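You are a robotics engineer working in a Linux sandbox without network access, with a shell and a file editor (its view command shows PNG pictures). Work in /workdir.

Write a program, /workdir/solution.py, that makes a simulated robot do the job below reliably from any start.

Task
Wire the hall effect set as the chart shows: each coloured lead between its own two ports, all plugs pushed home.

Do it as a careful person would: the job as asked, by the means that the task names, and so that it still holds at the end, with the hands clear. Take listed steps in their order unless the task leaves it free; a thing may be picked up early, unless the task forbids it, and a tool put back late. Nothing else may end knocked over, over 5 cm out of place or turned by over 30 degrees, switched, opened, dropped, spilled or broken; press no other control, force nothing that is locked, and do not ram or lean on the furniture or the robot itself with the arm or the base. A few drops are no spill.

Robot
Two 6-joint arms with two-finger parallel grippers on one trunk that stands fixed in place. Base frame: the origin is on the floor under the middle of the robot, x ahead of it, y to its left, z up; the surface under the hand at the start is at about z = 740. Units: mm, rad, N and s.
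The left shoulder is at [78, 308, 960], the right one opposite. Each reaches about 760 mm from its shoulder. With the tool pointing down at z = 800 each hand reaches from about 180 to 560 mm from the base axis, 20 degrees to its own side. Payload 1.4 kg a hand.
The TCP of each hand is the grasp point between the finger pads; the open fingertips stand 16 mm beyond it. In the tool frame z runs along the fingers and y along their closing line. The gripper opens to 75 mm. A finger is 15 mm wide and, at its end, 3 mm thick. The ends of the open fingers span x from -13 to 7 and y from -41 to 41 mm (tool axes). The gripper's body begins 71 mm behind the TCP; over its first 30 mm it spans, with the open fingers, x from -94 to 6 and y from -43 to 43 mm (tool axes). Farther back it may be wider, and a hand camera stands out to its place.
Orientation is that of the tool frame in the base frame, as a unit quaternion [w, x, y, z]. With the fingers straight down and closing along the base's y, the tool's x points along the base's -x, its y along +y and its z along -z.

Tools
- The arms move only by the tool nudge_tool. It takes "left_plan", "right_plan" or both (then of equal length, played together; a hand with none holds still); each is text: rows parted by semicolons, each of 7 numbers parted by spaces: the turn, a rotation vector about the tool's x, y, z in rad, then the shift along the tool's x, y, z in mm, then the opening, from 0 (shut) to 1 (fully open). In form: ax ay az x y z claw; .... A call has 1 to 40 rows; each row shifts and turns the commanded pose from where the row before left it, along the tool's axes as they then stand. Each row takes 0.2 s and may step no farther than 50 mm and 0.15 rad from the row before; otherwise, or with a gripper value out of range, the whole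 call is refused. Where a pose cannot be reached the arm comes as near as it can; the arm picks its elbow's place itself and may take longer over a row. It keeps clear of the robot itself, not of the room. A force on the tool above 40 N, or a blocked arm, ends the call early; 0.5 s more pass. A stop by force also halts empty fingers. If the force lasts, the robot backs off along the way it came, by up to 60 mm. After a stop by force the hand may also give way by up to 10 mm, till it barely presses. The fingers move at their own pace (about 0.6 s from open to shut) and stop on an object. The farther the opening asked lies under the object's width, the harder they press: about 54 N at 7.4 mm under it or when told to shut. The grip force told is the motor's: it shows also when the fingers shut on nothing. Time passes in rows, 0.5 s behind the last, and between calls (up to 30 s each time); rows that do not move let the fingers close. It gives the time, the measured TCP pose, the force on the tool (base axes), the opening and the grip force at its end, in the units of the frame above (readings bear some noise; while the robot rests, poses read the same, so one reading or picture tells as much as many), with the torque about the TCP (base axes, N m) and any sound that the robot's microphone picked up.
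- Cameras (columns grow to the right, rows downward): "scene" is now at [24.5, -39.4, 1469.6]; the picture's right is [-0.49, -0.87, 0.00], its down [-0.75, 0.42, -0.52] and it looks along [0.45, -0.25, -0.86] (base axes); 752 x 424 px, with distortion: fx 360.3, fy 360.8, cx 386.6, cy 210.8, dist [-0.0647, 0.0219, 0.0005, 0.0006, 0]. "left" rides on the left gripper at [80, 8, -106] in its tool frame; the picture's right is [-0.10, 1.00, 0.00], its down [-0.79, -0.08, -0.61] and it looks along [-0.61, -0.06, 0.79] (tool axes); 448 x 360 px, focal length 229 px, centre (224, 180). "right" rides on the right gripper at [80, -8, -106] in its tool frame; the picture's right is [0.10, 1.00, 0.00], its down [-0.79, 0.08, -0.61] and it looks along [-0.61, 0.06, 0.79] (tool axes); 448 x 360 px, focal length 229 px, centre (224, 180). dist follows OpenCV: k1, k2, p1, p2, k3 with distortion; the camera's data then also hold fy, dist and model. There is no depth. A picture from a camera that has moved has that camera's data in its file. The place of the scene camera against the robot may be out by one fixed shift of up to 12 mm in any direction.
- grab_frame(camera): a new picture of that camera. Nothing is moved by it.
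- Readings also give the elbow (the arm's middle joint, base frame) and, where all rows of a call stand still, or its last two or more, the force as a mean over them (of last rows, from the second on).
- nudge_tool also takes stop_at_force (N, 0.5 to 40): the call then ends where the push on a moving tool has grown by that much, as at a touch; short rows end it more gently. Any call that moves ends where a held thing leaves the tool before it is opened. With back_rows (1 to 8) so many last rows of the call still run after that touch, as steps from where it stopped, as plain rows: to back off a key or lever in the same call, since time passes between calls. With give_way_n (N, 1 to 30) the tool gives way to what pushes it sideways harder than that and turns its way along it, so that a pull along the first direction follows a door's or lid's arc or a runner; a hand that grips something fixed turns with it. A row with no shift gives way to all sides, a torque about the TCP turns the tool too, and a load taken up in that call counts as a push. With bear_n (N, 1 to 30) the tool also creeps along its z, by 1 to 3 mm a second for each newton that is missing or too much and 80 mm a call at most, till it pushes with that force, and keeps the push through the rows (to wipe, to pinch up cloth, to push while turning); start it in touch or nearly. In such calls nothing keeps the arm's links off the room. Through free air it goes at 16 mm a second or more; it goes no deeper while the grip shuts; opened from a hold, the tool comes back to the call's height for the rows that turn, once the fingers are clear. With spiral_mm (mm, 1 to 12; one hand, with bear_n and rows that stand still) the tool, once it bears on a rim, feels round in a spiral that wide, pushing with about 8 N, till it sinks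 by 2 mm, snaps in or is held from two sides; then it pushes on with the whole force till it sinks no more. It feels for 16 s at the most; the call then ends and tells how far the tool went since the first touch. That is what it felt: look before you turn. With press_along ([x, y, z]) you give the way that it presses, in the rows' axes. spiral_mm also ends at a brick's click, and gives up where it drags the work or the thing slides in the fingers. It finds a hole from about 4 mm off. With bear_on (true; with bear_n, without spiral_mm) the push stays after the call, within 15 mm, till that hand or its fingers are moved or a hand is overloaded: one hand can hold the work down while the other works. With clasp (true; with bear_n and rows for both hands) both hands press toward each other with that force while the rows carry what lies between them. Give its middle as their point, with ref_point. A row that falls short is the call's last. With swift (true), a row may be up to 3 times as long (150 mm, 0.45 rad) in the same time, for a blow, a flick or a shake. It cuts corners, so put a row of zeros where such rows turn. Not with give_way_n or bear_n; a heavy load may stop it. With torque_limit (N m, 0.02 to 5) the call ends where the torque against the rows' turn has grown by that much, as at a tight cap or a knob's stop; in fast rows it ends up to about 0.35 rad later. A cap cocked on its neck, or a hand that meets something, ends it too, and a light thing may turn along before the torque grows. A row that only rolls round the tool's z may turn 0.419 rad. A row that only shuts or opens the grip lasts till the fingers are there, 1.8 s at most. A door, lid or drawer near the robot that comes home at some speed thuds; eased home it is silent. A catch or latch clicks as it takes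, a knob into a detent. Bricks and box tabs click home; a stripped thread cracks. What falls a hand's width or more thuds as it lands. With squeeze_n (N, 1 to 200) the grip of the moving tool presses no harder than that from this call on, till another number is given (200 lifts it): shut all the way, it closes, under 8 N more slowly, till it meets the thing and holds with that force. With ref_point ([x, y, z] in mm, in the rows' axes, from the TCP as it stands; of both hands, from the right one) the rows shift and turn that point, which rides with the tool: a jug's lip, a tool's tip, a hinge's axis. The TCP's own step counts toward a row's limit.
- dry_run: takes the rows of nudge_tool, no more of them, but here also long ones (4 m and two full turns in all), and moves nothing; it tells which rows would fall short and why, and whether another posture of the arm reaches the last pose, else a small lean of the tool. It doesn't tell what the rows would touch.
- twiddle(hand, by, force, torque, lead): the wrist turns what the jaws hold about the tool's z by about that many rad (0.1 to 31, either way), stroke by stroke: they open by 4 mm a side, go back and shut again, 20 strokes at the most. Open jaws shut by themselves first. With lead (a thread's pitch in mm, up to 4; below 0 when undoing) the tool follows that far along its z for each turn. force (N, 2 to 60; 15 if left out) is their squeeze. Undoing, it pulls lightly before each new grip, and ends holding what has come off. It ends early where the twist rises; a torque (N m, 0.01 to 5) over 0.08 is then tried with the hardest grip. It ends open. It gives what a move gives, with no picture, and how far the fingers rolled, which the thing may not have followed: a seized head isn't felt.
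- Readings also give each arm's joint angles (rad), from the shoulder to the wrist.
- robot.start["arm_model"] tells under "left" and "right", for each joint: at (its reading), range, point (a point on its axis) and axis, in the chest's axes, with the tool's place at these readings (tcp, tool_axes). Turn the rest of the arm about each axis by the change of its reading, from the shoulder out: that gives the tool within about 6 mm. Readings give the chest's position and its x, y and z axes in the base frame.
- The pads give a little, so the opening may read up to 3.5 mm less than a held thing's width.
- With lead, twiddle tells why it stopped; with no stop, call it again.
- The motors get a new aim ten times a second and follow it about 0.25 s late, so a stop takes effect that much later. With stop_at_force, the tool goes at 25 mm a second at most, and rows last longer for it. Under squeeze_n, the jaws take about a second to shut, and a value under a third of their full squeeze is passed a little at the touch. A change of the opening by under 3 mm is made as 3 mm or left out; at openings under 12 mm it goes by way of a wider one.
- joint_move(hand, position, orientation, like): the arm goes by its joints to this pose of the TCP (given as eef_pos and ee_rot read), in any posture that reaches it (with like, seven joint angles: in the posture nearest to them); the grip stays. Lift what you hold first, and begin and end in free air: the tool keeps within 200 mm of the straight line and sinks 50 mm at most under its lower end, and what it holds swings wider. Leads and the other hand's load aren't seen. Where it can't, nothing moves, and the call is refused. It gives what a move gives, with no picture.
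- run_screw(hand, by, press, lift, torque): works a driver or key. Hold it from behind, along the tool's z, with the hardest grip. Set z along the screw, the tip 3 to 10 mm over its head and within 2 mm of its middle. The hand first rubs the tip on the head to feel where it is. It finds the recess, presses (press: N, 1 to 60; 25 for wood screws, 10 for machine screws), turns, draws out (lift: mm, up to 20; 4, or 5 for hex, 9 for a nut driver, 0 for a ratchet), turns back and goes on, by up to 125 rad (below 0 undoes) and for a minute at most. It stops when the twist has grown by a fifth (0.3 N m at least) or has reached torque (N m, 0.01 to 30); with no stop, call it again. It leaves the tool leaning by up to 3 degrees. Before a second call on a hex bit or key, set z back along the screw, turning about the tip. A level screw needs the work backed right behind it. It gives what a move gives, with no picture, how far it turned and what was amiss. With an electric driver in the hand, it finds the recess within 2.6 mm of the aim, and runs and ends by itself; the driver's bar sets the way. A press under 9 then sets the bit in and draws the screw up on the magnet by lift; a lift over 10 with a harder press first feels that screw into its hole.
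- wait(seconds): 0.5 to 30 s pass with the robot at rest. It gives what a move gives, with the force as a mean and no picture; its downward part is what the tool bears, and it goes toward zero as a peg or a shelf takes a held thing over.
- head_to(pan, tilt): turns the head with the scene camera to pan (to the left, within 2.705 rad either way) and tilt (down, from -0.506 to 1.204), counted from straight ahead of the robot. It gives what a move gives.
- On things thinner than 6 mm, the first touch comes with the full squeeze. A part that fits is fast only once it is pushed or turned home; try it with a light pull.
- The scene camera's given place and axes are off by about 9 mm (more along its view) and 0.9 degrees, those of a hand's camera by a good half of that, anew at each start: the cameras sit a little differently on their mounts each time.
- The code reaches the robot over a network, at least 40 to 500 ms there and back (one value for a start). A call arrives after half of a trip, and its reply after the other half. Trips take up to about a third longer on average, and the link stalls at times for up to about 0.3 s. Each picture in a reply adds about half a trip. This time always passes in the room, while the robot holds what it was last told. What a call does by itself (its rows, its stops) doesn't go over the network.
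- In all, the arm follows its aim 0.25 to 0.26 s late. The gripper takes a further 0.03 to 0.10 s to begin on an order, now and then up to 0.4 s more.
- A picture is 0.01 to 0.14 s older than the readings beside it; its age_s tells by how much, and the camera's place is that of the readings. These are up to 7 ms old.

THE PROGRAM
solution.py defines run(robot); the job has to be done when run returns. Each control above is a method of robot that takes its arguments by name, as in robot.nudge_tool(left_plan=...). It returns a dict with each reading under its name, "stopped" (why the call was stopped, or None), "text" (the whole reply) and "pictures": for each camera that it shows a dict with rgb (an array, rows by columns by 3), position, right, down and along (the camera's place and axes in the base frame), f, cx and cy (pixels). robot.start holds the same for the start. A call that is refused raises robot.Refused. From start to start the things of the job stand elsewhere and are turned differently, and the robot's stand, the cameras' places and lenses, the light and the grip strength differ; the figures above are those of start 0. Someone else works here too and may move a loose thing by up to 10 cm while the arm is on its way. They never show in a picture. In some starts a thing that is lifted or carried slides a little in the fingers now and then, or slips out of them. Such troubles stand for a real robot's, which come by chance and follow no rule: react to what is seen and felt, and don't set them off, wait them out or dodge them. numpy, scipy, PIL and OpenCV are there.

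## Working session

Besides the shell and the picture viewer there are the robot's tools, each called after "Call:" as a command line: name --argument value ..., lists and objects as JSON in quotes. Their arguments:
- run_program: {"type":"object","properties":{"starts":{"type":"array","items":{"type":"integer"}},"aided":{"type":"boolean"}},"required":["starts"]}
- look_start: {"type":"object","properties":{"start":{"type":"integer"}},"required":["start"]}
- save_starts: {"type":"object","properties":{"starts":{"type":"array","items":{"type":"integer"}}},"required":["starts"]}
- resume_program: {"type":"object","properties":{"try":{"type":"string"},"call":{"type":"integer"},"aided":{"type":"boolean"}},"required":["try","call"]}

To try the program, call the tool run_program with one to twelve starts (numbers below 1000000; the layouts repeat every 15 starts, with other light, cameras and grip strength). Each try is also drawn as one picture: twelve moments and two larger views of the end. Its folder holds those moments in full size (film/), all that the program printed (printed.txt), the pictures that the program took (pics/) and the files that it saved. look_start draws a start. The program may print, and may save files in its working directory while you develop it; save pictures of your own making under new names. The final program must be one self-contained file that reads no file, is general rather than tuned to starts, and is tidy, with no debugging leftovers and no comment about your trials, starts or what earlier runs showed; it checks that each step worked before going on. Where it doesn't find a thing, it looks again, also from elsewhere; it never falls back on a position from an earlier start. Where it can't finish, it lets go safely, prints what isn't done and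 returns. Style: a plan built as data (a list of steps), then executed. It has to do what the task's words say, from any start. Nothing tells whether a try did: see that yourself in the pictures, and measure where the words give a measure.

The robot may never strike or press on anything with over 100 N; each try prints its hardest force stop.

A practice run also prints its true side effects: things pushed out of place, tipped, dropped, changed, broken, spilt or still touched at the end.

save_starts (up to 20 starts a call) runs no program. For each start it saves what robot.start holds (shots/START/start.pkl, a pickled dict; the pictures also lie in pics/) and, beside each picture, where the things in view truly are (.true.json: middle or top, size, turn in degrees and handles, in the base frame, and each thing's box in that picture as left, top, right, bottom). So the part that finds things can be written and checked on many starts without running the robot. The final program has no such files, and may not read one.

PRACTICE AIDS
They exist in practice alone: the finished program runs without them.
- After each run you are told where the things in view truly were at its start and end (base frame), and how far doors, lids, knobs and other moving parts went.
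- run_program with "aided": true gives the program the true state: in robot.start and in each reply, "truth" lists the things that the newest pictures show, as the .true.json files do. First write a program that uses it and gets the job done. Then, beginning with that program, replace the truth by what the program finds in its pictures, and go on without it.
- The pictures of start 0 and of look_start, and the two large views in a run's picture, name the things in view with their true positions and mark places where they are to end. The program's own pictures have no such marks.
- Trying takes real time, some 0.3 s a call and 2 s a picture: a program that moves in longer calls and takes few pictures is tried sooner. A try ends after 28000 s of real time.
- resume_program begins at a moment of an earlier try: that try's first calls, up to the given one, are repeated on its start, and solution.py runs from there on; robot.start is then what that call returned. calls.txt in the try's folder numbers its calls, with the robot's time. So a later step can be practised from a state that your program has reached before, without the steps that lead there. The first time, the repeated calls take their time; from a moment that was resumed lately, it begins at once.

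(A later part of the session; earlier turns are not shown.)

```bash
cd /workdir; cat src/d_plugs.py
```

```text
# ---------------------------------------------------------------- leads and plugs in pictures

# A plug's frame has its origin in the middle of the sleeve and its x axis toward the pin.
SLEEVE_RADIUS, SLEEVE_END, PIN_TIP, BOOT_END = 5.5, 15.0, 31.0, -25.0
CORD_RADIUS, CORD_LENGTH, CORD_STEP = 2.0, 350.0, 5.0
HUES = {"red": (2, 0.95), "yellow": (50, 1.0), "green": (132, 0.48), "blue": (-138, 0.78)}   # degrees, strength
COLOURS = [*HUES, "white", "black"]


def plain_ground(rgb, mask, window):
    """The colour of the plain surface that fills most of the mask, with its shading but without thin things on it."""
    overall = np.median(rgb[mask] if mask.any() else rgb.reshape(-1, 3), axis=0)
    local = cv2.medianBlur(np.where(mask[..., None], rgb, overall).astype(np.uint8), window).astype(np.float32)
    return np.maximum(cv2.blur(local, (window // 3, window // 3)), 0.3 * overall + 1).astype(np.float32)


def chroma(rgb, hue):
    """How far the colours go toward a hue (in degrees), and how far aside from it."""
    a, b = rgb[..., 0] - (rgb[..., 1] + rgb[..., 2]) / 2, (rgb[..., 1] - rgb[..., 2]) * 0.866
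    cos, sin = math.cos(math.radians(hue)), math.sin(math.radians(hue))
    return a * cos + b * sin, np.abs(b * cos - a * sin)


def colour_shares(rgb, ground):
    """For each lead colour, how much of each pixel has it (0 to 1), against a grey ground."""
    ratio = rgb / ground
    light = ratio.mean(axis=-1)
    shares = {}
    for colour, (hue, strength) in HUES.items():
        toward, aside = chroma(ratio, hue)
        shares[colour] = (toward - 1.7 * np.maximum(aside - 0.04, 0) - 0.08) / (0.7 * strength)
    tint = np.hypot(*chroma(ratio, 0))
    brightest = np.clip(255 / ground.mean(axis=-1) - 1, 0.18, 0.6)
    shares["white"] = (ratio.min(axis=-1) - 1.05) / (0.65 * brightest) - np.maximum(tint - 0.25 * light, 0) * 4
    shares["black"] = (0.72 - light) / 0.32 - np.maximum(tint - 0.1, 0) * 6
    return {colour: np.clip(share, 0, 1).astype(np.float32) for colour, share in shares.items()}


def table_mask(view, hidden=0.0):
    """Where a picture shows the table in front of the boxes and beside them."""
    boxes = outline_mask(view, [grid([-1, BOX_DEPTH], [-ROW_END, ROW_END], [0, BOX_HEIGHT])])
    rows, columns = np.indices(view.grey.shape)
    rays = view.rays(np.stack([columns, rows], axis=-1))
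    reach = view.frame[0, 3] + rays[..., 0] * view.frame[2, 3] / np.maximum(-rays[..., 2], 1e-3)
    return (rays[..., 2] < -0.1) & (reach < BOX_DEPTH) & (boxes + hidden == 0)


def table_shares(view, window, hidden=0.0):
    """The colour shares of what lies on the table; not a number elsewhere."""
    on_table = table_mask(view, hidden)
    shares = colour_shares(view.rgb, plain_ground(view.rgb, on_table, window))
    return {colour: np.where(on_table, share, np.nan) for colour, share in shares.items()}


def read_chart(view):
    """The two ports of each colour, from the row of twelve dots on the chart behind the boxes; None if it is unclear."""
    slots = np.array([0, 1, 2, 4, 5, 6, 7, 8, 9, 11, 12, 13.0])
    sheet = sample(view.rgb, view.project(plane_grid(np.array([220.0, 330, 380]), -LEFT, -UP, np.arange(0, 660, 2.0), np.arange(0, 310, 2.0))))
    middle = sheet[30:130, 90:240].reshape(-1, 3)
    paper = np.median(middle[middle.sum(axis=1) >= np.median(middle.sum(axis=1))], axis=0)
    shares = colour_shares(sheet, np.broadcast_to(paper + 1, sheet.shape))
    inked = [colour for colour in COLOURS if colour != "white"]
    dots = np.stack([cv2.GaussianBlur(shares[colour], (0, 0), 2.0) for colour in inked], axis=-1)
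    spots = np.vstack([peaks(dots[..., k], 0.3, 7)[:10, ::-1] for k in range(len(inked))]).astype(float)
    lines = [a + (slots - first)[:, None] * (b - a) / apart
             for a, b in itertools.permutations(spots, 2) for apart in range(4, 14)
             if 12 < (b[0] - a[0]) / apart < 20 and abs(b[1] - a[1]) < 0.12 * (b[0] - a[0])
             for first in slots if first + apart in slots]
    if not lines:
        return None
    values = np.stack([sample(dots[..., k].copy(), np.array(lines)) for k in range(len(inked))], axis=-1)
    best = values[np.sort(values, axis=1)[:, -2:].sum(axis=(1, 2)).argmax()]
    names = [inked[ink.argmax()] if ink.max() > 0.3 else "white" for ink in best]
    chart = {colour: [port for port, name in enumerate(names) if name == colour] for colour in COLOURS}
    return chart if all(len(ports) == 2 for ports in chart.values()) else None


def plug_probes(eyes, slack):
    """Points inside and outside a plug's outline, in its frame, for cameras at eyes (in that frame).

    Gives the points (cameras by points by 3) and, for each, its part of the outline and its sign.
    """
    distance = np.linalg.norm(eyes, axis=1, keepdims=True)
    across = np.linalg.norm(eyes[:, 1:], axis=1, keepdims=True)
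    toward = eyes * [0, 1, 1] / across
    side = np.cross([1.0, 0, 0], toward)
    stretch = slack * distance / across
    behind = np.where(eyes[:, :1] < 0, 1.0, -1.0)
    points, parts, signs = [], [], []

    def add(part, sign, along, aside, raised=0.0):
        points.append(np.array([1.0, 0, 0]) * along + side * aside + toward * raised)
        parts.append(part)
        signs.append(sign)

    for way in (-1, 1):
        for along in (-12, -6, 0, 6, 12):
            add("side", 1, along, way * (SLEEVE_RADIUS - slack))
            add("side", -1, along, way * (SLEEVE_RADIUS + slack))
            add("core", 1, along, way * 1.5)
        for aside in (2.6, 3.6):
            rim = behind * math.sqrt(SLEEVE_RADIUS ** 2 - aside ** 2)
            add("front", 1, SLEEVE_END - stretch, way * aside, rim)
            add("front", -1, SLEEVE_END + stretch, way * aside, rim)
        for along in (20, 26):
            add("ahead", -1, along + stretch, way * 3.2, behind * 4)
        for along, radius in ((-19, 3.9), (-23, 3.1)):
            add("boot", 1, along, way * max(radius - slack, 0))
            add("boot", -1, along, way * (radius + slack), -behind * 2)
    for along in (36, 42):
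        add("ahead", -1, along + stretch, 0)
    for along in (-27, -31):
        add("cord", 1, along, 0)
    return np.stack(points, axis=1), np.array(parts), np.array(signs)


PART_WEIGHTS = {"side": 0.3, "core": 0.22, "front": 0.2, "boot": 0.16, "cord": 0.12, "ahead": 0.25}


def plug_scores(view, share, origins, rotations, slack):
    """How well plugs at these poses fit a colour's share of the picture; 1 is a perfect fit."""
    eyes = np.einsum("nij,ni->nj", rotations, view.frame[:3, 3] - origins)
    probes, parts, signs = plug_probes(eyes, slack)
    values = sample(share, view.project(origins[:, None] + probes @ rotations.transpose(0, 2, 1)), np.nan)
    values = np.where(np.isnan(values), 0.3, values)
    weights = np.array([sign * PART_WEIGHTS[part] / np.sum((parts == part) & (signs == sign))
                        for part, sign in zip(parts, signs)])
    return values @ weights


def trace_cord(view, share, start, yaw, length):
    """Points, CORD_STEP apart, along the cord that leaves a point of the table in a direction, as far as it is seen."""
    paths, yaws, scores, seen = np.array([[[*start[:2], CORD_RADIUS]]]), np.array([yaw]), np.zeros(1), np.ones((1, 1))
    for _ in range(int(length / CORD_STEP)):
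        parents, bends = grid(np.arange(len(paths)), np.linspace(-0.6, 0.6, 9)).T
        parents = parents.astype(int)
        yaws = yaws[parents] + bends
        ends = paths[parents, -1] + yaw_rotations(yaws)[:, :, 0] * CORD_STEP
        values = np.minimum(np.nan_to_num(sample(share, view.project(ends), np.nan), nan=0.25), 0.8)
        values *= (ends[:, 0] < -12) | (np.abs(ends[:, 1]) > ROW_END + 12)
        again = np.linalg.norm(paths[parents, :-4] - ends[:, None], axis=2) < 5
        scores = scores[parents] + values * ~again.any(axis=1) - 1.5 * bends ** 2
        order = np.argsort(-scores)
        cells = np.round(np.c_[ends[order, :2] / 2, yaws[order] / 0.25])
        kept = order[np.sort(np.unique(cells, axis=0, return_index=True)[1])[:80]]
        paths = np.concatenate([paths[parents[kept]], ends[kept, None]], axis=1)
        yaws, scores, seen = yaws[kept], scores[kept], np.c_[seen[parents[kept]], values[kept]]
    return paths[0, :np.cumsum(seen[0] - 0.35).argmax() + 1]


class Plug:
    """A plug as seen lying on the table."""

    name, radius, lead = "plug", SLEEVE_RADIUS, 0.0
    widths = (8.0, 11.6)          # what the opening reads with it held

    def __init__(self, colour, position, yaw, score=1.0):
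        self.colour, self.position, self.yaw, self.score = colour, np.asarray(position, float), wrap(yaw), score
        self.frame = level_pose(*position, yaw)

    def __repr__(self):
        return f"{self.colour} {self.name} at {self.position[0]:.0f}, {self.position[1]:.0f}, turned {math.degrees(self.yaw):.0f}"

    def at(self, position):
        """The same piece at another place of the table."""
        moved = copy.copy(self)
        Plug.__init__(moved, self.colour, [*position[:2], self.radius], self.yaw, self.score)
        return moved

    def plug(self):
        """The plug that lies at this piece."""
        return self

    def cord(self, view, share, length):
        return trace_cord(view, share, apply(self.frame, AHEAD * BOOT_END), self.yaw + math.pi, length)

    def seen_in(self, view, share):
        """The same plug as a closer picture shows it; None if it is not there."""
        x, y, _ = self.position
        near = [plug for plug in find_plugs(view, share, self.colour, table_area(x - 45, x + 45, y - 45, y + 45), 4, self.yaw)
                if plug.score > 0.55 and abs(wrap(plug.yaw - self.yaw)) < 0.6]
        return min(near, key=lambda plug: np.linalg.norm(plug.position - self.position), default=None)

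    def laid(self, place):
        """Where it lies when the plug lies at a place."""
        return place


class Cord(Plug):
    """A straight bit of cord on the table, headed toward its loose plug, whose middle is lead mm further along."""

    name, radius, widths = "cord", CORD_RADIUS, (0.45, 4.6)

    def __init__(self, colour, position, yaw, score, lead):
        super().__init__(colour, position, yaw, score)
        self.lead, self.trail = lead, 0.9 * min(lead, 130)

    def plug(self):
        return Plug(self.colour, self.position + heading(self.yaw) * self.trail, self.yaw)

    def seen_in(self, view, share):
        asides, turns = grid(np.arange(-20, 21.0), np.arange(-0.6, 0.61, 0.1)).T
        middles = apply(self.frame, LEFT * asides[:, None])
        probes = grid(np.arange(-12, 13, 4.0), [-5, -0.7, 0.7, 5], [0]) @ yaw_rotations(self.yaw + turns).transpose(0, 2, 1)
        values = np.nan_to_num(sample(share, view.project(middles[:, None] + probes))).reshape(len(turns), -1, 4)
        scores = values.mean(axis=1) @ [-0.5, 0.5, 0.5, -0.5]
        best = (scores - np.abs(asides) / 70 - np.abs(turns) / 5).argmax()
        return Cord(self.colour, middles[best], self.yaw + turns[best], scores[best], self.lead) if scores[best] > 0.5 else None

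    def laid(self, place):
        return Cord(self.colour, place.position - heading(place.yaw) * self.trail, place.yaw, 1.0, self.lead)


def fit_lying_plug(view, share, colour, position, yaws, span):
    """The best fitting plug within span mm of a position, from rough to fine."""
    pixel = np.linalg.norm(position - view.frame[:3, 3]) / view.focal[0]
    steps = np.linspace(-1, 1, 5)
    for fine in (0, 1, 2, 3):
        slack = max(0.9 * pixel, (2.6, 1.8, 1.2, 0.9)[fine])
        tries = grid(steps * span, steps * span * (0.6 if fine else 0.5), yaws)
        rotations = yaw_rotations(tries[:, 2])
        origins = position + rotations[:, :, 0] * tries[:, :1] + rotations[:, :, 1] * tries[:, 1:2]
        scores = plug_scores(view, share, origins, rotations, slack)
        best = scores.argmax()
        position, yaw = origins[best], tries[best, 2]
        yaws, span = yaw + steps * (0.16, 0.08, 0.04, 0.0)[fine], (3.6, 1.8, 0.9, 0.0)[fine]
    score = plug_scores(view, share, position[None], yaw_rotations(np.array([yaw])), max(1.2 * pixel, 1.8))[0]
    return Plug(colour, position, yaw, float(score))


def find_plugs(view, share, colour, area, most, likely_yaw=None):
    """Plugs of one colour that lie in an area (a grid of points 1 mm apart), the best fit first; the cord tells which end is which."""
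    flat = np.nan_to_num(sample(share, view.project(area)))
    disc = cv2.getStructuringElement(cv2.MORPH_ELLIPSE, (11, 11)).astype(np.float32)
    thick = cv2.filter2D(flat, -1, disc / disc.sum())
    stout = cv2.GaussianBlur(np.maximum(thick - 0.45, 0), (0, 0), 5) * (thick > 0.45)
    stout *= cv2.blur(flat, (41, 41)) < 0.7

    def merit(plug):
        expected = 0 if likely_yaw is None else math.cos(plug.yaw - likely_yaw)
        return plug.score + 0.025 * len(plug.cord(view, share, 50)) + 0.08 * expected

    plugs = []
    for row, column in peaks(stout, 0.02, 13)[:most]:
        plug = fit_lying_plug(view, share, colour, area[row, column], np.radians(np.arange(0, 360, 12.0)), 7.0)
        if plug.score > 0.3:
            plugs += [plug, fit_lying_plug(view, share, colour, plug.position, plug.yaw + math.pi + np.linspace(-0.2, 0.2, 3), 10.0)]
    kept = []
    for plug in sorted(plugs, key=merit, reverse=True):
        if all(abs(along) > 30 or abs(aside) > 8 for along, aside, _ in (apply(inverse(k.frame), plug.position) for k in kept)):
            kept.append(plug)
    return kept


def table_area(x_from, x_to, y_from, y_to):
    """Points 1 mm apart at the height of a lying plug's axis."""
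    return plane_grid(UP * SLEEVE_RADIUS, LEFT, AHEAD, np.arange(y_from, y_to), np.arange(x_from, x_to))


def clutter(view, shares, piece, points, slop):
    """How much of other things lies at a grid of points around a plug or cord (given in its frame); its shadow does not count."""
    pixels = view.project(apply(piece.frame, points))
    seen = {colour: np.nan_to_num(sample(share, pixels)) for colour, share in shares.items()}
    beyond = np.abs(points[..., 1]) - piece.radius
    seen[piece.colour] *= beyond > 2 * slop
    patches, _ = ndimage.label(seen["black"] > 0.6)
    sizes = np.bincount(patches[beyond > 3 * slop], minlength=patches.max() + 1)
    seen["black"] *= (patches > 0) & (sizes[patches] > 10)
    return np.clip(np.max(list(seen.values()), axis=0) * 2 - 0.5, 0, 1)


# The edges of a held plug: place along it, radius, degrees to both sides of its top, weight, and whether they are on its outline.
HELD_EDGES = [(14.5, 5.4, (7, 25, 43, 60), 1.6, 1), (11, 5.4, (90,), 0.2, 1), (-15, 5.4, (10, 35, 60), 0.3, 0),
              (-15, 5.4, (90, 110, 130), 0.3, 1), (-20, 3.5, (100,), 0.12, 1), (-23, 3.1, (100,), 0.12, 1),
              (-25, 2.9, (100, 130), 0.3, 1), (-25, 2.9, (12, 40), 0.2, 0), (-30, 1.9, (90,), 0.5, 1)]


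def likeness(ratio, colour):
    """How like a lead's colour each pixel is, in light or shade; ratio is the picture over the table's colour."""
    if colour not in HUES:
        return np.log(ratio.min(axis=-1) + 0.1) if colour == "white" else -np.log(ratio.max(axis=-1) + 0.1)
    toward, aside = chroma(ratio / (ratio.mean(axis=-1, keepdims=True) + 0.15), HUES[colour][0])
    return np.clip((toward - aside) / HUES[colour][1], 0, 1.5)


def fit_held_plug(view, ground, colour, held):
    """The pose in the tool frame, near held, at which a plug fits the picture of the hand that holds it, and how well."""
    along, radius, angle, weight, outline = np.array([(x, r, math.radians(way * a), w / len(angles), on) for x, r, angles, w, on in HELD_EDGES
                                                      for a in angles for way in (-1, 1)]).T
    inner, outer = (np.c_[along, (radius + d) * np.sin(angle), (radius + d) * np.cos(angle)] for d in (-0.72, 0.72))
    beyond = np.vstack([grid([SLEEVE_END], [-3, 0, 3], [8, 10.5])[:6 * (colour != "black")], grid([-28], [-4, 4], [0]), grid([-32], [-4, 4], [0])])
    like, light = likeness(view.rgb / ground, colour), np.log(view.grey + 15)
    share = colour_shares(view.rgb, np.broadcast_to(ground, view.rgb.shape))[colour]
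    sight = unit(-apply(inverse(held), view.frame[:3, 3]) * [1, 0, 1])
    ways = np.array([np.cross(sight, LEFT), sight, LEFT])
    tries = grid(np.arange(-9, 9.1, 0.75), [0], [-0.5, 0.5], np.arange(-0.45, 0.37, 0.03), [0])
    for span in (1, 1, 0.5, 0.25, 0):
        rotations = np.array([turn([0, -pitch, yaw]) for pitch, yaw in tries[:, 3:]])
        inside, outside, clear = (view.project(apply(held, (tries[:, :3] @ ways)[:, None] + points @ rotations.transpose(0, 2, 1)))
                                  for points in (inner, outer, beyond))
        edges = np.abs(sample(light, inside) - sample(light, outside))
        steps = np.where((outline == 0) | ((along > 14) & (colour not in HUES)), edges, sample(like, inside) - sample(like, outside))
        fits = (0.55 * steps / (np.abs(steps) + 0.4) + 0.45 * edges / (edges + 0.4)) @ weight / weight.sum() - 0.04 * sample(share, clear).sum(axis=1)
        best = (fits - 0.02 * np.log1p((tries / [1.5, 3, 0.8, 0.04, 0.04]) ** 2).sum(axis=1)).argmax()
        found = held @ pose(tries[best, :3] @ ways, rotations[best])
        tries = tries[best] + grid(*[[-span, 0, span]] * 5) * [0.6, 3, 0.6, 0.03, 0.06]
    return found, fits[best]


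class Survey:
    """What a scene picture shows of the leads."""

    def __init__(self, view):
        self.view, self.shares = view, table_shares(view, 15)
        pixels = view.project(table_area(-340, 0, -420, 420)[::4, ::4])
        self.maps = {colour: np.nan_to_num(sample(cv2.dilate(np.nan_to_num(share), np.ones((2, 2))), pixels)) > 0.45
                     for colour, share in self.shares.items()}

    def plugs(self, colour):
        """The loose plugs of a colour, the surest first; beyond the mat only those whose cord is seen, and no white ones."""
        side, front = (MAT_END - 12, MAT_FRONT + 12) if colour == "white" else (MAT_END + 80, MAT_FRONT - 20)
        found = find_plugs(self.view, self.shares[colour], colour, table_area(front, 60, -side, side), 10)
        return [plug for plug in found if plug.score > 0.5
                and (max(plug.position[0] + 20, apply(plug.frame, AHEAD * PIN_TIP)[0] - 3) < 0 or abs(plug.position[1]) > ROW_END)
                and (abs(plug.position[1]) < MAT_END - 10 or len(plug.cord(self.view, self.shares[colour], 100)) > 18)]

    def cords(self, colour, plugs, anchors):
        """Straight bits of a lead's cord, traced from its loose plugs and, less surely, from the port that holds it."""
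        share = self.shares[colour]
        traces = [(plug.cord(self.view, share, 200), -BOOT_END, 0.7) for plug in plugs]
        for anchor in anchors:
            start = self.view.on_plane(self.view.project(anchor), np.zeros(3), UP)
            points = trace_cord(self.view, share, start, math.pi, CORD_LENGTH)
            traces.append((points[:15:-1], CORD_LENGTH - BOOT_END - len(points) * CORD_STEP, 0.3))
        found = []
        for points, lead, trust in traces:
            for k in range(3, len(points) - 3, 2):
                before, after = (math.atan2(*(points[n] - points[n + 3])[1::-1]) for n in (k - 3, k))
                bend = wrap(after - before)
                if abs(bend) < 0.6 and 55 <= lead + k * CORD_STEP <= 240:
                    found.append(Cord(colour, points[k], before + bend / 2, trust - abs(bend) / 2, lead + k * CORD_STEP))
        return found

    def touches(self, colour, others):
        near = ndimage.binary_dilation(self.maps[colour], iterations=2)
        return any((near & self.maps[other])[4:-8].sum() > 1 for other in others)

    def crowding(self, colour, points):
        """How thickly the other leads lie about these points of the table."""
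        others = np.any([cells for name, cells in self.maps.items() if name != colour], axis=0).astype(np.float32)
        return sample(cv2.GaussianBlur(others, (0, 0), 3.2), (points[..., 1::-1] + [420, 340]) / 4, 1.0)
```

```bash
cd /workdir; cat src/e_arm.py
```

```text
# ---------------------------------------------------------------- the arms

JOINTS = [0, 1, 3, 4, 5, 6]                                            # places of the real joints in the readings
STIFFNESS = np.array([80e3, 80e3, 80e3, 10e3, 10e3, 10e3])             # N mm / rad
FRICTION_LAG = np.array([0.007, 0.026, 0.019, 0.026, 0.018, 0.016])    # rad, first guess of what a joint trails by
JOINT_TOLERANCE = np.array([0.0008, 0.001, 0.001, 0.002, 0.002, 0.006])
JOINT_MARGIN = np.array([0.1, 0.1, 0.1, 0.14, 0.14, 0.16])
STRAIGHT_ELBOW = 0.62                                                  # rad, the elbow is kept more bent than this
FULL_OPENING = 75.0
OFFSET, GAIN, PLAY, LOCAL, MOUNT, BENCH = (slice(k, k + 6) for k in range(0, 36, 6))
ERROR_SPREAD = np.r_[[0.025, 0.04, 0.04, 0.06, 0.06, 0.06], [0.025] * 6, [0.0015] * 6,
                     [0.002, 0.0015, 0.0015, 0.003, 0.003, 0.003], [4, 4, 4, 0.007, 0.007, 0.007], [22, 18, 3, 0.001, 0.001, 0.018]]


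class Trouble(Exception):
    """A step did not work out; the message says what was seen or felt."""


class Chain:
    """Kinematics of one arm in the base frame."""

    def __init__(self, model, chest):
        self.axes = np.array([unit(model["axis"][j]) for j in JOINTS])
        self.points = np.array([model["point"][j] for j in JOINTS]) + chest
        self.zero = np.array([model["at"][j] for j in JOINTS])
        u, _, vt = np.linalg.svd(np.array(model["tool_axes"]).T)
        self.tool = pose(np.array(model["tcp"]) + chest, u @ vt)
        self.low, self.high = np.array([model["range"][j] for j in JOINTS]).T

    def frames(self, q):
        """Tool pose, joint axes and points on them."""
        rotation, shift = np.eye(3), np.zeros(3)
        axes, points = np.empty((6, 3)), np.empty((6, 3))
        for j in range(6):
            axes[j], points[j] = rotation @ self.axes[j], rotation @ self.points[j] + shift
            rotation = rotation @ turn(self.axes[j] * (q[j] - self.zero[j]))
            shift = points[j] - rotation @ self.points[j]
        return pose(shift, rotation) @ self.tool, axes, points

    def forward(self, q):
        return self.frames(q)[0]

    def jacobian(self, q):
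        tool, axes, points = self.frames(q)
        return tool, np.vstack([np.cross(axes, tool[:3, 3] - points).T, axes.T])

    def solve(self, target, q):
        """Joint angles for a pose, in the posture of q; None where they would come near a limit."""
        q = np.array(q, float)
        for _ in range(18):
            tool, jacobian = self.jacobian(q)
            step = np.linalg.lstsq(jacobian, difference(target, tool), rcond=None)[0]
            size = np.abs(step).max()
            q += step * min(1.0, 0.5 / max(size, 1e-9))
            q[2] = max(q[2], STRAIGHT_ELBOW)
            if size < 1e-4:
                return q if np.all((q > self.low + JOINT_MARGIN) & (q < self.high - JOINT_MARGIN)) else None
        return None


class Calibration:
    """A Kalman filter over what makes an arm's readings differ from where it is on the bench.

    Each joint has an offset, a gain error, some play, and a local error that fades as the arm travels.
    """

    def __init__(self, chain, camera, middle):
        self.chain, self.camera, self.middle = chain, camera, middle
        self.bench = np.eye(4)
        self.errors = np.zeros(len(ERROR_SPREAD))
        self.errors[PLAY] = 0.002
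        self.doubt = np.diag(ERROR_SPREAD ** 2)

    def joints(self, errors, q, taken_up):
        return q + errors[OFFSET] + errors[LOCAL] + errors[GAIN] * (q - self.middle) - errors[PLAY] * taken_up

    def reading(self, joints, taken_up):
        errors = self.errors
        return (joints - errors[OFFSET] - errors[LOCAL] + errors[GAIN] * self.middle + errors[PLAY] * taken_up) / (1 + errors[GAIN])

    def bench_pose(self, errors):
        return self.bench @ small_pose(errors[BENCH])

    def tool(self, errors, q, taken_up):
        return inverse(self.bench_pose(errors)) @ self.chain.forward(self.joints(errors, q, taken_up))

    def mount(self, errors):
        return self.camera @ small_pose(errors[MOUNT])

    def travel(self, angle):
        kept = np.ones(len(self.errors))
        kept[LOCAL] = math.exp(-angle / 0.5)
        self.errors = self.errors * kept
        self.doubt = self.doubt * np.outer(kept, kept) + np.diag(ERROR_SPREAD ** 2 * (1 - kept ** 2))

    def spread(self, measure):
        """Standard deviations of a function of the errors."""
        root = np.linalg.cholesky(self.doubt)
        value = measure(self.errors)
        return np.linalg.norm([(measure(self.errors + 0.01 * column) - value) * 100 for column in root.T], axis=0)

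    def learn(self, misfit, limit=5.0):
        """Takes in a measurement, given as its misfit in standard deviations, unless it is too far from all that is known."""
        root = np.linalg.cholesky(self.doubt)
        fit = least_squares(lambda z: np.r_[z, misfit(self.errors + root @ z)], np.zeros(len(root)), method="lm", max_nfev=400)
        count = len(fit.fun) - len(root)
        if 2 * fit.cost > limit ** 2 + 2 * count:
            return False
        self.errors = self.errors + root @ fit.x
        self.doubt = root @ np.linalg.inv(fit.jac.T @ fit.jac) @ root.T
        return True


class Arm:
    """One arm, steered in the bench frame, with its errors and its friction made up for joint by joint."""

    def __init__(self, robot, side):
        self.robot, self.side, self.outward = robot, side, 1 if side == "left" else -1
        self.chain = Chain(robot.start["arm_model"][side], np.round(robot.start["chest position"]))
        self.sounds, self.sockets, self.other = [], {}, None
        self.read(robot.start)
        self.command, self.opening = self.q.copy(), FULL_OPENING
        self.lag = {1: FRICTION_LAG.copy(), -1: -FRICTION_LAG}
        self.middle = self.chain.solve(pose([430, self.outward * 170, 800], hand_rotation(0, 0.5)), [0.3, 0.4, 1.9, 0.4, 1.6, 0])
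        self.parked = self.chain.solve(pose([230, self.outward * 480, 980], hand_rotation(self.outward * 0.6, 0)), self.middle)
        camera = inverse(self.chain.forward(self.q)) @ camera_pose(robot.start["pictures"][side])
        self.calibration = Calibration(self.chain, camera, self.middle)

    # where the arm is

    def read(self, reply):
        """Takes in the readings; the tool's pose is read more finely than the joints, so it refines them."""
        self.reply = reply
        self.sounds += [line for line in reply["text"].splitlines() if line.startswith("heard")]
        q = np.array(reply[self.side + "_joint angles"])[JOINTS]
        tool, jacobian = self.chain.jacobian(q)
        read = pose(reply[self.side + "_eef_pos"], from_quaternion(reply[self.side + "_ee_rot"]))
        weights = np.array([10, 10, 10, 1000, 1000, 1000.0])
        rows = np.vstack([jacobian * weights[:, None], np.eye(6) * 1200])
        self.q = q + np.linalg.lstsq(rows, np.r_[difference(read, tool) * weights, np.zeros(6)], rcond=None)[0]
        self.width = reply[self.side + "_grip_width"]

    @property
    def taken_up(self):
        """To which side each joint's play is taken up."""
        return np.clip((self.command - self.q) / FRICTION_LAG * 2, -1, 1)

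    @property
    def joints(self):
        return self.calibration.joints(self.calibration.errors, self.q, self.taken_up)

    @property
    def tool(self):
        return self.calibration.tool(self.calibration.errors, self.q, self.taken_up)

    @property
    def mount(self):
        return self.calibration.mount(self.calibration.errors)

    @property
    def bench(self):
        return self.calibration.bench_pose(self.calibration.errors)

    def solve(self, tool, near=None):
        return self.chain.solve(self.bench @ tool, self.middle if near is None else near)

    # commands

    def rows(self, commands, longest=1.0):
        """Rows of nudge_tool that lead the commanded pose through these joint angles."""
        rows, last = [], self.chain.forward(self.command)
        for command in commands:
            start, goal = last, self.chain.forward(command)
            step = difference(goal, start) / longest
            count = max(1, math.ceil(max(np.linalg.norm(step[:3]) / 48, np.linalg.norm(step[3:]) / 0.145)))
            for k in range(1, count + 1):
                following = between(start, goal, k / count)
                local = inverse(last) @ following
                numbers = [*turn_vector(local[:3, :3]), *local[:3, 3], self.opening / FULL_OPENING]
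                rows.append(" ".join(f"{n:.6f}" for n in numbers))
                last = following
        return rows

    def play(self, commands):
        """Runs the commands; where the robot cuts them short, takes up its command anew and raises Trouble."""
        commands = [np.clip(c, self.chain.low + 0.005, self.chain.high - 0.005) for c in commands]
        rows, before = self.rows(commands), self.q
        for first in range(0, len(rows), 40):
            self.read(self.robot.nudge_tool(**{self.side + "_plan": ";".join(rows[first:first + 40])}))
            amiss = self.reply["stopped"] or next((line for line in self.reply["text"].splitlines() if "out of reach" in line), None)
            if amiss:
                self.hold_here()
                raise Trouble(f"{self.side} arm: {amiss}")
        self.command = commands[-1]
        self.calibration.travel(np.linalg.norm(self.q - before))

    def has_heard(self, word):
        return any(word in sound for sound in self.sounds)

    def hold_here(self):
        """Makes the pose where the arm is its commanded pose; the robot does the same to the other arm."""
        tool = self.chain.forward(self.q)
        self.command = self.q.copy()
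        try:
            self.read(self.robot.joint_move(hand=self.side, position=[float(v) for v in tool[:3, 3]],
                                            orientation=to_quaternion(tool[:3, :3]),
                                            like=self.reply[self.side + "_joint angles"]))
        except self.robot.Refused as refusal:
            print(f"{self.side} arm: {refusal}")
        self.other.read(self.reply)
        self.other.command = self.other.q.copy()

    def lead(self, path):
        """Commands that make the joints follow a path, each ahead of it by its lag, and the way each joint goes last."""
        commands, command, expected, ways = [], self.command.copy(), self.joints, np.zeros(6, int)
        for joints in path:
            moving = np.abs(joints - expected) > JOINT_TOLERANCE
            ways = np.where(moving, np.sign(joints - expected), ways)
            command = np.where(moving, self.command_for(joints, ways), command)
            expected = np.where(moving, joints, expected)
            commands.append(command)
        return commands, ways

    def command_for(self, joints, ways):
        return self.calibration.reading(joints, ways) + np.where(ways > 0, self.lag[1], self.lag[-1]) * np.abs(ways)

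    def follow(self, path, rest=1):
        """Follows a path of joint angles; where it comes to rest, the joints' lags are learnt anew."""
        before = self.q
        commands, ways = self.lead(path)
        self.play(commands + commands[-1:] * rest)
        if rest:
            for way in (1, -1):
                seen = way * np.clip(way * (self.command - self.q), 0.3 * FRICTION_LAG, 2 * FRICTION_LAG)
                moved = (ways == way) & (way * (self.q - before) > 0.004) & (way * (path[-1] - path[len(path) // 2]) >= 0)
                self.lag[way] = np.where(moved, 0.4 * self.lag[way] + 0.6 * seen, self.lag[way])

    def route(self, waypoints, start=None):
        """Joint angles along straight lines through waypoints (poses or joint angles); None if one is out of reach."""
        path = [self.joints if start is None else start]
        for waypoint in waypoints:
            first, last = path[-1], waypoint if waypoint.ndim == 1 else self.solve(waypoint)
            if last is None:
                return None
            ends = self.chain.forward(first), self.chain.forward(last)
            count = math.ceil(np.linalg.norm(difference(*ends)[:3]) / 70)
            for share in np.arange(1, count) / max(count, 1):
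                plain = first + (last - first) * share
                straight = self.chain.solve(pose(between(*ends, share)[:3, 3], self.chain.forward(plain)[:3, :3]), plain)
                path.append(plain if straight is None or np.abs(straight - plain).max() > 0.6 else straight)
            path.append(last)

    def timed(self, path, speed):
        """A path cut into rows, eased in and out; speed is the top speed in mm a second."""
        tools = [self.chain.forward(joints) for joints in path]
        steps = [difference(b, a) for a, b in zip(tools, tools[1:])]
        lengths = np.r_[0, np.cumsum([max(np.linalg.norm(s[:3]), 330 * np.linalg.norm(s[3:]), 1e-6) for s in steps])]
        count = math.ceil(lengths[-1] / (speed * 0.2)) + 2
        pace = np.minimum(np.minimum(np.arange(1, count + 1) / 2, np.arange(count, 0, -1) / 3), 1)
        along = np.cumsum(pace) / pace.sum() * lengths[-1]
        return np.stack([np.interp(along, lengths, angles) for angles in np.transpose(path)], axis=1)

    def move(self, *waypoints, speed=220.0, rest=1):
        path = self.route(waypoints)
        if path is None:
            raise Trouble(f"{self.side} arm cannot reach {np.round(waypoints[-1][:3, 3])}")
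        self.follow(self.timed(path, speed), rest)

    def can_move(self, *waypoints):
        """Whether the waypoints are in reach, with the arm clear of the robot itself."""
        path = self.route(waypoints)
        if path is None:
            return False
        readings = [self.calibration.reading(joints, 0) for joints in path[1::-(-len(path) // 30)]] + [self.calibration.reading(path[-1], 0)]
        return "fall short" not in self.robot.dry_run(**{self.side + "_plan": ";".join(self.rows(readings, 20))})["text"]

    def press(self, tools, way, force, point):
        """Goes through poses against a contact at a point of the tool, pushing with force N along way."""
        way, joints, ways, commands = self.bench[:3, :3] @ way, self.joints, self.taken_up, []
        for tool in tools:
            last, joints = joints, self.solve(tool, joints)
            if joints is None:
                raise Trouble(f"{self.side} arm is at the end of its reach")
            frame, jacobian = self.chain.jacobian(joints)
            motion = np.linalg.solve(jacobian, np.r_[way, 0, 0, 0]) + (joints - last if commands else 0)
            ways = np.where(np.abs(motion) > 2e-4, np.sign(motion), ways)
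            load = jacobian.T @ np.r_[way, np.cross(frame[:3, :3] @ point, way)] * force / STIFFNESS
            commands.append(self.command_for(joints, ways) + load)
        self.play(commands * 2 if len(commands) == 1 else commands)

    def relax(self):
        """Eases off any push."""
        self.play([self.command + (self.q - self.command) * share for share in (0.4, 0.75, 1.0)])

    def grip(self, opening):
        """Works the fingers; a jolt as they meet something halts them, so then they are told again."""
        self.opening = opening
        try:
            self.play([self.command] * 2)
        except Trouble:
            self.play([self.command] * 2)

    def learn_table(self, q, taken_up):
        """Refines the calibration by readings at which the fingertips stood on the table."""
        self.calibration.learn(lambda errors: apply(self.calibration.tool(errors, q, taken_up), FINGER_TIP * [1, 0, 1])[2:] / 1.2, 3.0)

    # looking

    def look(self, open_ports, empty=True):
        """A picture of the hand's camera in the bench frame; the sockets and fingertips in it refine the calibration."""
        calibration, q, taken_up = self.calibration, self.q, self.taken_up
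        view = View(self.robot.grab_frame(camera=self.side)["pictures"][self.side], self.mount)

        def camera(errors):
            return calibration.tool(errors, q, taken_up) @ calibration.mount(errors)

        if empty:
            spread = calibration.spread(lambda errors: view.moved(calibration.mount(errors)).project(FINGER_TIP)).max()
            tips = find_fingertips(view, self.width, int(min(4 + 3 * spread, 22)))
            points = np.array([on_finger(FINGER_TIP, self.width, way) for way in tips])
            if tips:
                calibration.learn(lambda errors: (view.moved(calibration.mount(errors)).project(points) - list(tips.values())).ravel() / 0.7)
        hidden = hand_mask(view.moved(self.mount), self.width)
        view = view.moved(camera(calibration.errors))
        ahead = view.frame[:3, 3] * [0, 1, 0] + UP * PORT_HEIGHT
        doubt = 0.015 + 3.5 * calibration.spread(lambda errors: unit(apply(inverse(camera(errors)), ahead))).max()
        steps = int(calibration.spread(lambda errors: camera(errors)[:1, 3])[0] / 7)
        self.sockets = max((find_sockets(view.moved(shifted(view.frame, AHEAD * 17 * step)), hidden, open_ports, doubt)
                            for step in sorted(range(-steps, steps + 1), key=abs)), key=len)
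        ports, pixels = list(self.sockets), list(self.sockets.values())
        enough = len(ports) >= (1 if doubt < 0.06 else 2 if doubt < 0.12 else 4) and (doubt < 0.12 or len(set(ON_STAGE[ports])) == 2)
        if not (enough and calibration.learn(lambda errors: (view.moved(camera(errors)).project(PORTS[ports]) - pixels).ravel() / 0.6)):
            self.sockets = {}
        return view.moved(camera(calibration.errors)), hidden
```

```bash
cd /workdir; cat src/f_plan.py src/h_run.py dev/harness.py dev/m1.py logs.py b.sh sm.sh br.sh
```

```text
# ---------------------------------------------------------------- choosing grips and places

BEST_TILT, PLUG_TILTS, CORD_TILTS = 0.5, (0.5, 0.6, 0.4, 0.7, 0.3), (0.25, 0.45)
PIN = AHEAD * PIN_TIP
PIN_DEPTH = PIN_TIP - SLEEVE_END
DROOP = 1.0                   # mm by which a plug sinks in the fingers once it is lifted
NEAREST_CAMERA = 196.0        # mm ahead of the trunk's axis that a low hand's camera has to stay


def hand_is_clear(tool, opening, filled, margin=4.0):
    """Whether the hand keeps off the boxes and off the plugs in the filled ports."""
    shares = np.linspace(0, 1, 6)[:, None, None]
    edges = [np.vstack([FINGER_END[:4], FINGER_ROOT[:4]]), np.vstack([FINGER_END[[6, 7, 4, 5]], FINGER_ROOT[[7, 5, 6, 4]]])]
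    finger = (edges[0] * shares + edges[1] * (1 - shares)).reshape(-1, 3)
    camera = grid([62, 98], [-24, 24], [-122, -90])
    x, y, z = apply(tool, np.vstack([on_finger(finger, opening, 1), on_finger(finger, opening, -1), PALM, camera])).T
    boxes = (x > -margin) & (np.abs(y) < ROW_END + margin) & (z < BOX_HEIGHT + margin + 45 * ((np.abs(y) < 25) & (x > 25)))
    plugs = [(np.abs(y - PORTS[port, 1]) < 9) & (x > -75) & (z < PORT_HEIGHT + 9) for port in filled]
    return not (boxes.any() or np.any(plugs))


class Grip:
    """A way for an arm to take a lying plug or cord: from behind, or backward, with the hand on the side of the pin."""

    def __init__(self, arm, piece, tilt, backward=False):
        self.arm, self.piece, self.tilt, self.backward = arm, piece, tilt, backward
        self.aside, self.opening, self.risk = 0.0, 2 * piece.radius + 11, 0.0
        if piece.lead:
            self.along, self.cost = 0.0, 4.5 + 2 * tilt + backward + piece.lead / 70
        else:
            self.along = 5.0 if backward else -11.0 - 15 * max(BEST_TILT - tilt, 0)
            self.cost = 6 * abs(tilt - BEST_TILT) + 1.5 * backward

    def tool(self, raised=0.0):
        """The tool's pose with the fingertips so far over the table."""
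        rotation = hand_rotation(self.piece.yaw + math.pi * self.backward, self.tilt)
        x, y, _ = apply(self.piece.frame, [self.along, self.aside, 0])
        return pose([x, y, raised - (rotation @ FINGER_TIP)[2]], rotation)

    def held(self, tool=None):
        """The piece's pose in the tool frame once the fingers, standing on the table, have closed on it and lifted it."""
        tool = self.tool() if tool is None else shifted(tool, -UP * apply(tool, FINGER_TIP * [1, 0, 1])[2])
        lying = inverse(tool) @ shifted(self.piece.frame, -UP * DROOP)
        axis, side = unit(lying[:3, 0] * [1, 0, 1]), LEFT * np.sign(lying[1, 1])
        return pose(lying[:3, 3] * [1, 0, 1], np.array([axis, side, np.cross(axis, side)]).T)

    def moved_to(self, piece):
        """The grip as it stands when the hand has laid what it holds there."""
        moved = copy.copy(self)
        moved.piece, moved.aside, moved.opening = piece, 0.0, 2 * piece.radius + 9
        return moved

    def is_possible(self, filled):
        arm = self.arm
        if not hand_is_clear(self.tool(), self.opening, filled):
            return False
        joints = [arm.solve(self.tool(raised)) for raised in (-4, 60)]
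        if any(q is None for q in joints):
            return False
        self.cost += 3 * max(1.0 - joints[0][2], 0) + 0.5 * abs(joints[0][5])
        return apply(arm.chain.forward(arm.calibration.reading(joints[0], 0)), arm.mount[:3, 3])[0] > NEAREST_CAMERA

    def avoid(self, view, shares, slop):
        """Shifts and narrows the grip away from other cords; gives the risk of pinching one that remains."""
        alongs, asides, radius = np.arange(-34, 35.0), np.arange(-22, 23.0), self.piece.radius
        points = grid(alongs, asides, [CORD_RADIUS + 0.5 - self.piece.position[2]]).reshape(len(alongs), len(asides), 3)
        around = clutter(view, shares, self.piece, points, slop)
        options = []
        for shift in (0, -3, -6, 3, 7) if self.backward or self.piece.lead else (0, -3, -6):
            forward = (alongs - self.along - shift) * (-1 if self.backward else 1)
            under = np.clip(np.minimum(forward + 2, 12 - forward) / slop + 1, 0, 1)[:, None]
            sides = [min((10 * np.max(around * under * (way * asides > radius) * np.clip((gap + 2 - way * asides) / slop + 1, 0, 1))
                          + 6 * math.exp((radius - gap) / 1.7) + 0.02 * gap, gap) for gap in radius + np.array([2.5, 3.5, 5, 7]))
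                     for way in (1, -1)]
            options.append((sides[0][0] + sides[1][0] + 0.1 * abs(shift), shift, sides[0][1], sides[1][1]))
        risk, shift, left, right = min(options)
        self.along, self.aside, self.opening = self.along + shift, (left - right) / 2, left + right
        return risk + 3 * around[np.abs(alongs) < 14][:, np.abs(asides) < 3].mean(axis=1).max()


def aimed(held, port, roll, depth, shift=(0.0, 0.0), lean=(0.0, 0.0)):
    """The tool's pose with the held plug's pin so deep in a port, the hand rolled about the pin and leant about its tip."""
    return pose(PORTS[port] + [depth, *shift], turn([0, *lean]) @ turn([roll, 0, 0])) @ pose(-PIN) @ inverse(held)


def roll_for(arm, held, port):
    """The roll toward its own side with which an arm reaches a port at ease, and its cost; None if it cannot."""
    options = []
    if not (0.24 < held[2, 0] < 0.74 and hand_is_clear(aimed(held, port, 0, PIN_DEPTH), 11, [], 0.0)):
        return None
    for roll in (0.0, 0.2, 0.4, 0.55):
        joints = arm.solve(aimed(held, port, -arm.outward * roll, PIN_DEPTH + 6))
        if joints is not None and joints[2] > 0.75:
            options.append((4 * roll + 12 * max(1.1 - joints[2], 0), -arm.outward * roll))
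    return min(options)[::-1] if options else None


def likeliest_shift(guesses, misses):
    """Where on the box's front to put the pin next, from weighted guesses at the hole's place and the places that were missed."""
    shifts = grid(*[np.arange(-8, 8.1, 0.5)] * 2)
    belief = sum(weight * (1 + np.sum(((shifts - guess) / [1.3, 1.8]) ** 2, axis=1) / 4) ** -3 for guess, weight in guesses)
    for miss in misses:
        belief *= 1 - 0.9 / (1 + np.exp((np.linalg.norm(shifts - miss, axis=1) - 1.8) / 0.4))
    return shifts[cv2.GaussianBlur(belief.reshape(33, 33), (0, 0), 2.6, borderType=cv2.BORDER_CONSTANT).argmax()]


def laying_path(grip, tail, toward):
    """Tool poses that let the hanging plug down at tail and lay its cord behind it, bending toward a point."""
    arm = grip.arm
    side = math.copysign(1, apply(inverse(tail.frame), toward)[1])
    shoulder = apply(inverse(arm.bench), arm.chain.points[0])
    poses = []
    for height, back, aside, tilt in ((465, 0, 0, 1.2), (420, 0, 0, 1.2), (385, 40, 0, 1.1), (325, 105, 0, 1.0),
                                      (255, 130, 35, 0.8), (175, 100, 90, 0.65)):
        point = apply(tail.frame, [24 - back, side * aside, height - SLEEVE_RADIUS])
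        yaw = math.atan2(*(point - shoulder)[1::-1]) * min(height / 420, 1)
        poses.append(pose(point + heading(yaw) * (-45 if grip.backward else 32), hand_rotation(yaw, tilt)))
    return poses


def raising_path(arm, tool):
    """Tool poses that lift a lead straight up from where its plug was taken, as far as the arm reaches."""
    shoulder = apply(inverse(arm.bench), arm.chain.points[0])
    place = tool[:3, 3] * [1, 1, 0]
    yaw = math.atan2(*(place - shoulder)[1::-1])
    poses = [pose(place + UP * height, hand_rotation(yaw, tilt)) for height, tilt in ((200, 0.7), (340, 0.95), (465, 1.2))]
    return [p for p in poses if arm.solve(p) is not None]


def tethered(point, piece, anchors):
    """The nearest point to which a piece of a lead can go without pulling at an end that is plugged in."""
    for anchor in anchors:
        point = anchor + (point - anchor) * min(1.0, (CORD_LENGTH - 25 - piece.lead) / np.linalg.norm(point - anchor))
    return point


def perform(job, step, *arguments):
    """Carries out a step of the plan, a second time if it fails; gives whether it worked."""
    for _ in range(2):
        try:
            step(*arguments)
            return True
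        except (Trouble, job.robot.Refused) as trouble:
            print(f"{step.__name__}: {trouble}")
            with contextlib.suppress(Trouble, job.robot.Refused):
                job.recover()
    return False


def run(robot):
    job = Job(robot)
    preparing = [(job.find_set,), *((job.calibrate, arm) for arm in job.arms), (job.choose_order,)]
    wiring = [*((job.wire, rank) for rank in range(len(COLOURS))), (job.inspect,)]
    for step in preparing + wiring * PASSES:
        if not perform(job, *step) and step in preparing:
            break
    perform(job, job.park)
    job.report()

import pickle, time, sys
np.set_printoptions(suppress=True, linewidth=200, precision=2)
LOG = []
LOGFILE = open('log.pkl', 'wb')
def flush(keep=0):
    while len(LOG) > keep: pickle.dump(LOG.pop(0), LOGFILE)
    LOGFILE.flush()
def note(kind, **kw): flush(6); LOG.append(dict(kind=kind, **kw))
class Spy:
    def __init__(self, robot):
        self.robot, self.start, self.Refused = robot, robot.start, robot.Refused; self.time = 0; self.calls = 0; self.job = None; self.truth = robot.start.get('truth'); pickle.dump(robot.start, LOGFILE)
    def __getattr__(self, name):
        def call(**kw):
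            r = getattr(self.robot, name)(**kw); self.calls += 1
            self.time = r.get('time', self.time); self.truth = r.get('truth', self.truth)
            if name == 'grab_frame': self.pic = r['pictures'][kw['camera']]; note('pic', cam=kw['camera'], pic=self.pic, truth=r.get('truth'), call=self.calls, time=self.time)
            else: note('call', name=name, kw=kw, call=self.calls, time=self.time, reply={k: v for k, v in r.items() if k != 'pictures'})
            for line in r.get('text', '').splitlines():
                if line.startswith('heard') and 'snap' not in line: print('   ', self.calls, line)
            if r.get('stopped') and 'blocked' not in r['stopped']: print('   ', self.calls, r['stopped'][:100])
            return r
        return call
_look = Arm.look
def look(self, *a, **k):
    before = self.tool; e0 = self.calibration.errors.copy(); d0 = self.calibration.doubt.copy()
    v, h = _look(self, *a, **k)
    LOG[-1].update(q=self.q.copy(), c=self.command.copy(), width=self.width, frame=v.frame, tool=self.tool, before=before, mount=self.mount, bench=self.bench, bench0=self.calibration.bench, sockets=self.sockets, errors=self.calibration.errors.copy(), e0=e0, d0=d0, args=(a, k))
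    return v, h
Arm.look = look
_follow = Arm.follow
def follow(self, path, rest=1):
    q0, c0, j0, lag = self.q.copy(), self.command.copy(), self.joints, {w: l.copy() for w, l in self.lag.items()}
    _follow(self, path, rest)
    note('move', side=self.side, q0=q0, c0=c0, j0=j0, lag=lag, path=np.array(path), q=self.q.copy(), c=self.command.copy(), joints=self.joints, rest=rest, time=self.reply['time'],
         err=difference(self.chain.forward(self.joints), self.chain.forward(path[-1])))
Arm.follow = follow
def save(robot): flush()
def truth_of(job):
    a = job.arm; T = [t for t in (job.robot.truth or []) if t['name'] == job.grip.piece.colour + ' plug']
    if not T: return None
    tcp = a.chain.forward(a.q)[:3, 3]; t = min(T, key=lambda t: np.linalg.norm(np.array(t['centre']) - tcp))
    return t['centre'], t['yaw'], t.get('tilt')
def traced(name):
    f = getattr(Job, name)
    def g(self, *a, **k):
        d = a[0]
        if isinstance(d, Grip): d = f'{d.arm.side} {d.piece} tilt {d.tilt} back {d.backward} cost {d.cost:.1f}' + f' lead {d.piece.lead:.0f} plug {d.piece.plug().position[:2].round()}' * bool(d.piece.lead)
        elif isinstance(d, list): d = d[0][:3, 3]
        print(f'[{self.robot.time:.0f} #{self.robot.calls}] {name} {d}'); note('step', name=name, arg=str(d), call=self.robot.calls, time=self.robot.time)
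        r = f(self, *a, **k)
        if name == 'pick' and (self.grip.risk > 2 or self.grip.piece.lead): print(f'    held risk {self.grip.risk:.1f} width {self.arm.width}')
        return r
    setattr(Job, name, g)
for _n in ('pick', 'lift_out', 'set_down', 'draw_out', 'insert', 'reseat'): traced(_n)
FIT = []
_fit = fit_held_plug
def fit_held_plug(view, ground, colour, held):
    r = _fit(view, ground, colour, held); FIT[:] = r; return r
_measure = Job.look_at_plug
def look_at_plug(self, taken, least):
    r = _measure(self, taken, least); d = inverse(taken) @ FIT[0]
    for l in LOG[-1:]:
        if l['kind'] == 'pic': l.update(held0=taken.copy(), held=self.held.copy(), colour=self.grip.piece.colour, true=truth_of(self), fit=FIT[1])
    LOOK[:] = [f'#{self.robot.calls} fit {FIT[1]:.2f} pitch {math.degrees(math.asin(d[2, 0])):.0f} pin {(apply(d, PIN) - PIN).round(1)} sock {len(self.arm.sockets)}']
    if not (r and roll_for(self.arm, self.held, 5 if self.arm.outward > 0 else 6)): print('    look', *LOOK, truth_of(self) or '', self.arm.width)
    return r
Job.look_at_plug = look_at_plug
SEQ, LOOK = [], []
_shove = Job.shove
def shove(self, port, roll, force, wiggle=None):
    d = _shove(self, port, roll, force, wiggle)
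    SEQ.append(f"{force}{'W' if wiggle == WIDE_WIGGLE else ''}:{d:.1f}" + '!' * bool(self.arm.has_heard('snap')))
    return d
Job.shove = shove
_sinks = Job.sinks_in
def sinks_in(self, port, roll):
    t0, tr0 = apply(self.arm.tool @ self.held, PIN) - PORTS[port], truth_of(self); SEQ.clear()
    r = _sinks(self, port, roll)
    note('push', port=port, side=self.arm.side, roll=roll, touch=t0, true0=tr0, seq=list(SEQ), ok=r, true1=truth_of(self), colour=self.grip.piece.colour, held=self.held.copy(), call=self.robot.calls)
    print('    try', PORT_NAMES[port], *LOOK, 'roll', abs(roll), 'touch', t0.round(1), tr0 or '', *SEQ, 'IN' if r else 'miss'); SEQ.clear()
    return r
Job.sinks_in = sinks_in
_home = Job.push_home
def push_home(self, port, roll):
    r = _home(self, port, roll); print('    home', *SEQ, *['UNSEATED'] * (not r)); note('home', seq=list(SEQ), port=port, colour=self.grip.piece.colour); SEQ.clear()
    return r
Job.push_home = push_home
_pull = Job.pull_out
def pull_out(self, port, roll, forces):
    r = _pull(self, port, roll, forces); print('    pull', *SEQ, 'OUT' if r else 'STAYS', truth_of(self) or ''); SEQ.clear()
    return r
Job.pull_out = pull_out
_report = Job.report
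def report(self):
    _report(self); self.robot.job = self
    for v, _ in itertools.islice(self.scene_views(), 1): pass
Job.report = report
import traceback
_run = run
def run(robot):
    robot = Spy(robot)
    try:
        _run(robot)
        end = f'FILLED {len(robot.job.filled)} time {robot.time:.0f} calls {robot.calls}'
    except Exception as e:
        print(traceback.format_exc()); end = 'CRASH ' + repr(e)[:150]
    finally: save(robot)
    for _ in range(30): print(' ' * 90)
    print(end)
import pickle
def load(run):
    with open(run+'/log.pkl','rb') as f:
        first=pickle.load(f)
        if isinstance(first,tuple): return first
        LOG=[]
        while True:
            try: LOG.append(pickle.load(f))
            except Exception: return first,LOG
#!/bin/bash
cd /workdir; cat src/*.py dev/harness.py dev/$1.py > solution.py; python3 -m py_compile solution.py && echo built
#!/bin/bash
# summary of runs: troubles only
for r in runs/$1_*; do echo "== $r: picks $(grep -c '] pick' $r/printed.txt) lifts $(grep -c '] lift_out' $r/printed.txt) draws $(grep -c '] draw_out' $r/printed.txt) tries $(grep -c '  try ' $r/printed.txt) in $(grep -c ' IN$' $r/printed.txt)"; grep -v -E '^\[|^    try|^    held|^    home.*[0-9!b] *$|^ *$' $r/printed.txt | cut -c1-170 | tail -${2:-14}; done
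#!/bin/bash
# br.sh STATE EXPERIMENT
cd /workdir; cat src/*.py dev/harness.py states/$1.py dev/resume.py dev/$2.py > solution.py; python3 -m py_compile solution.py && echo built
```

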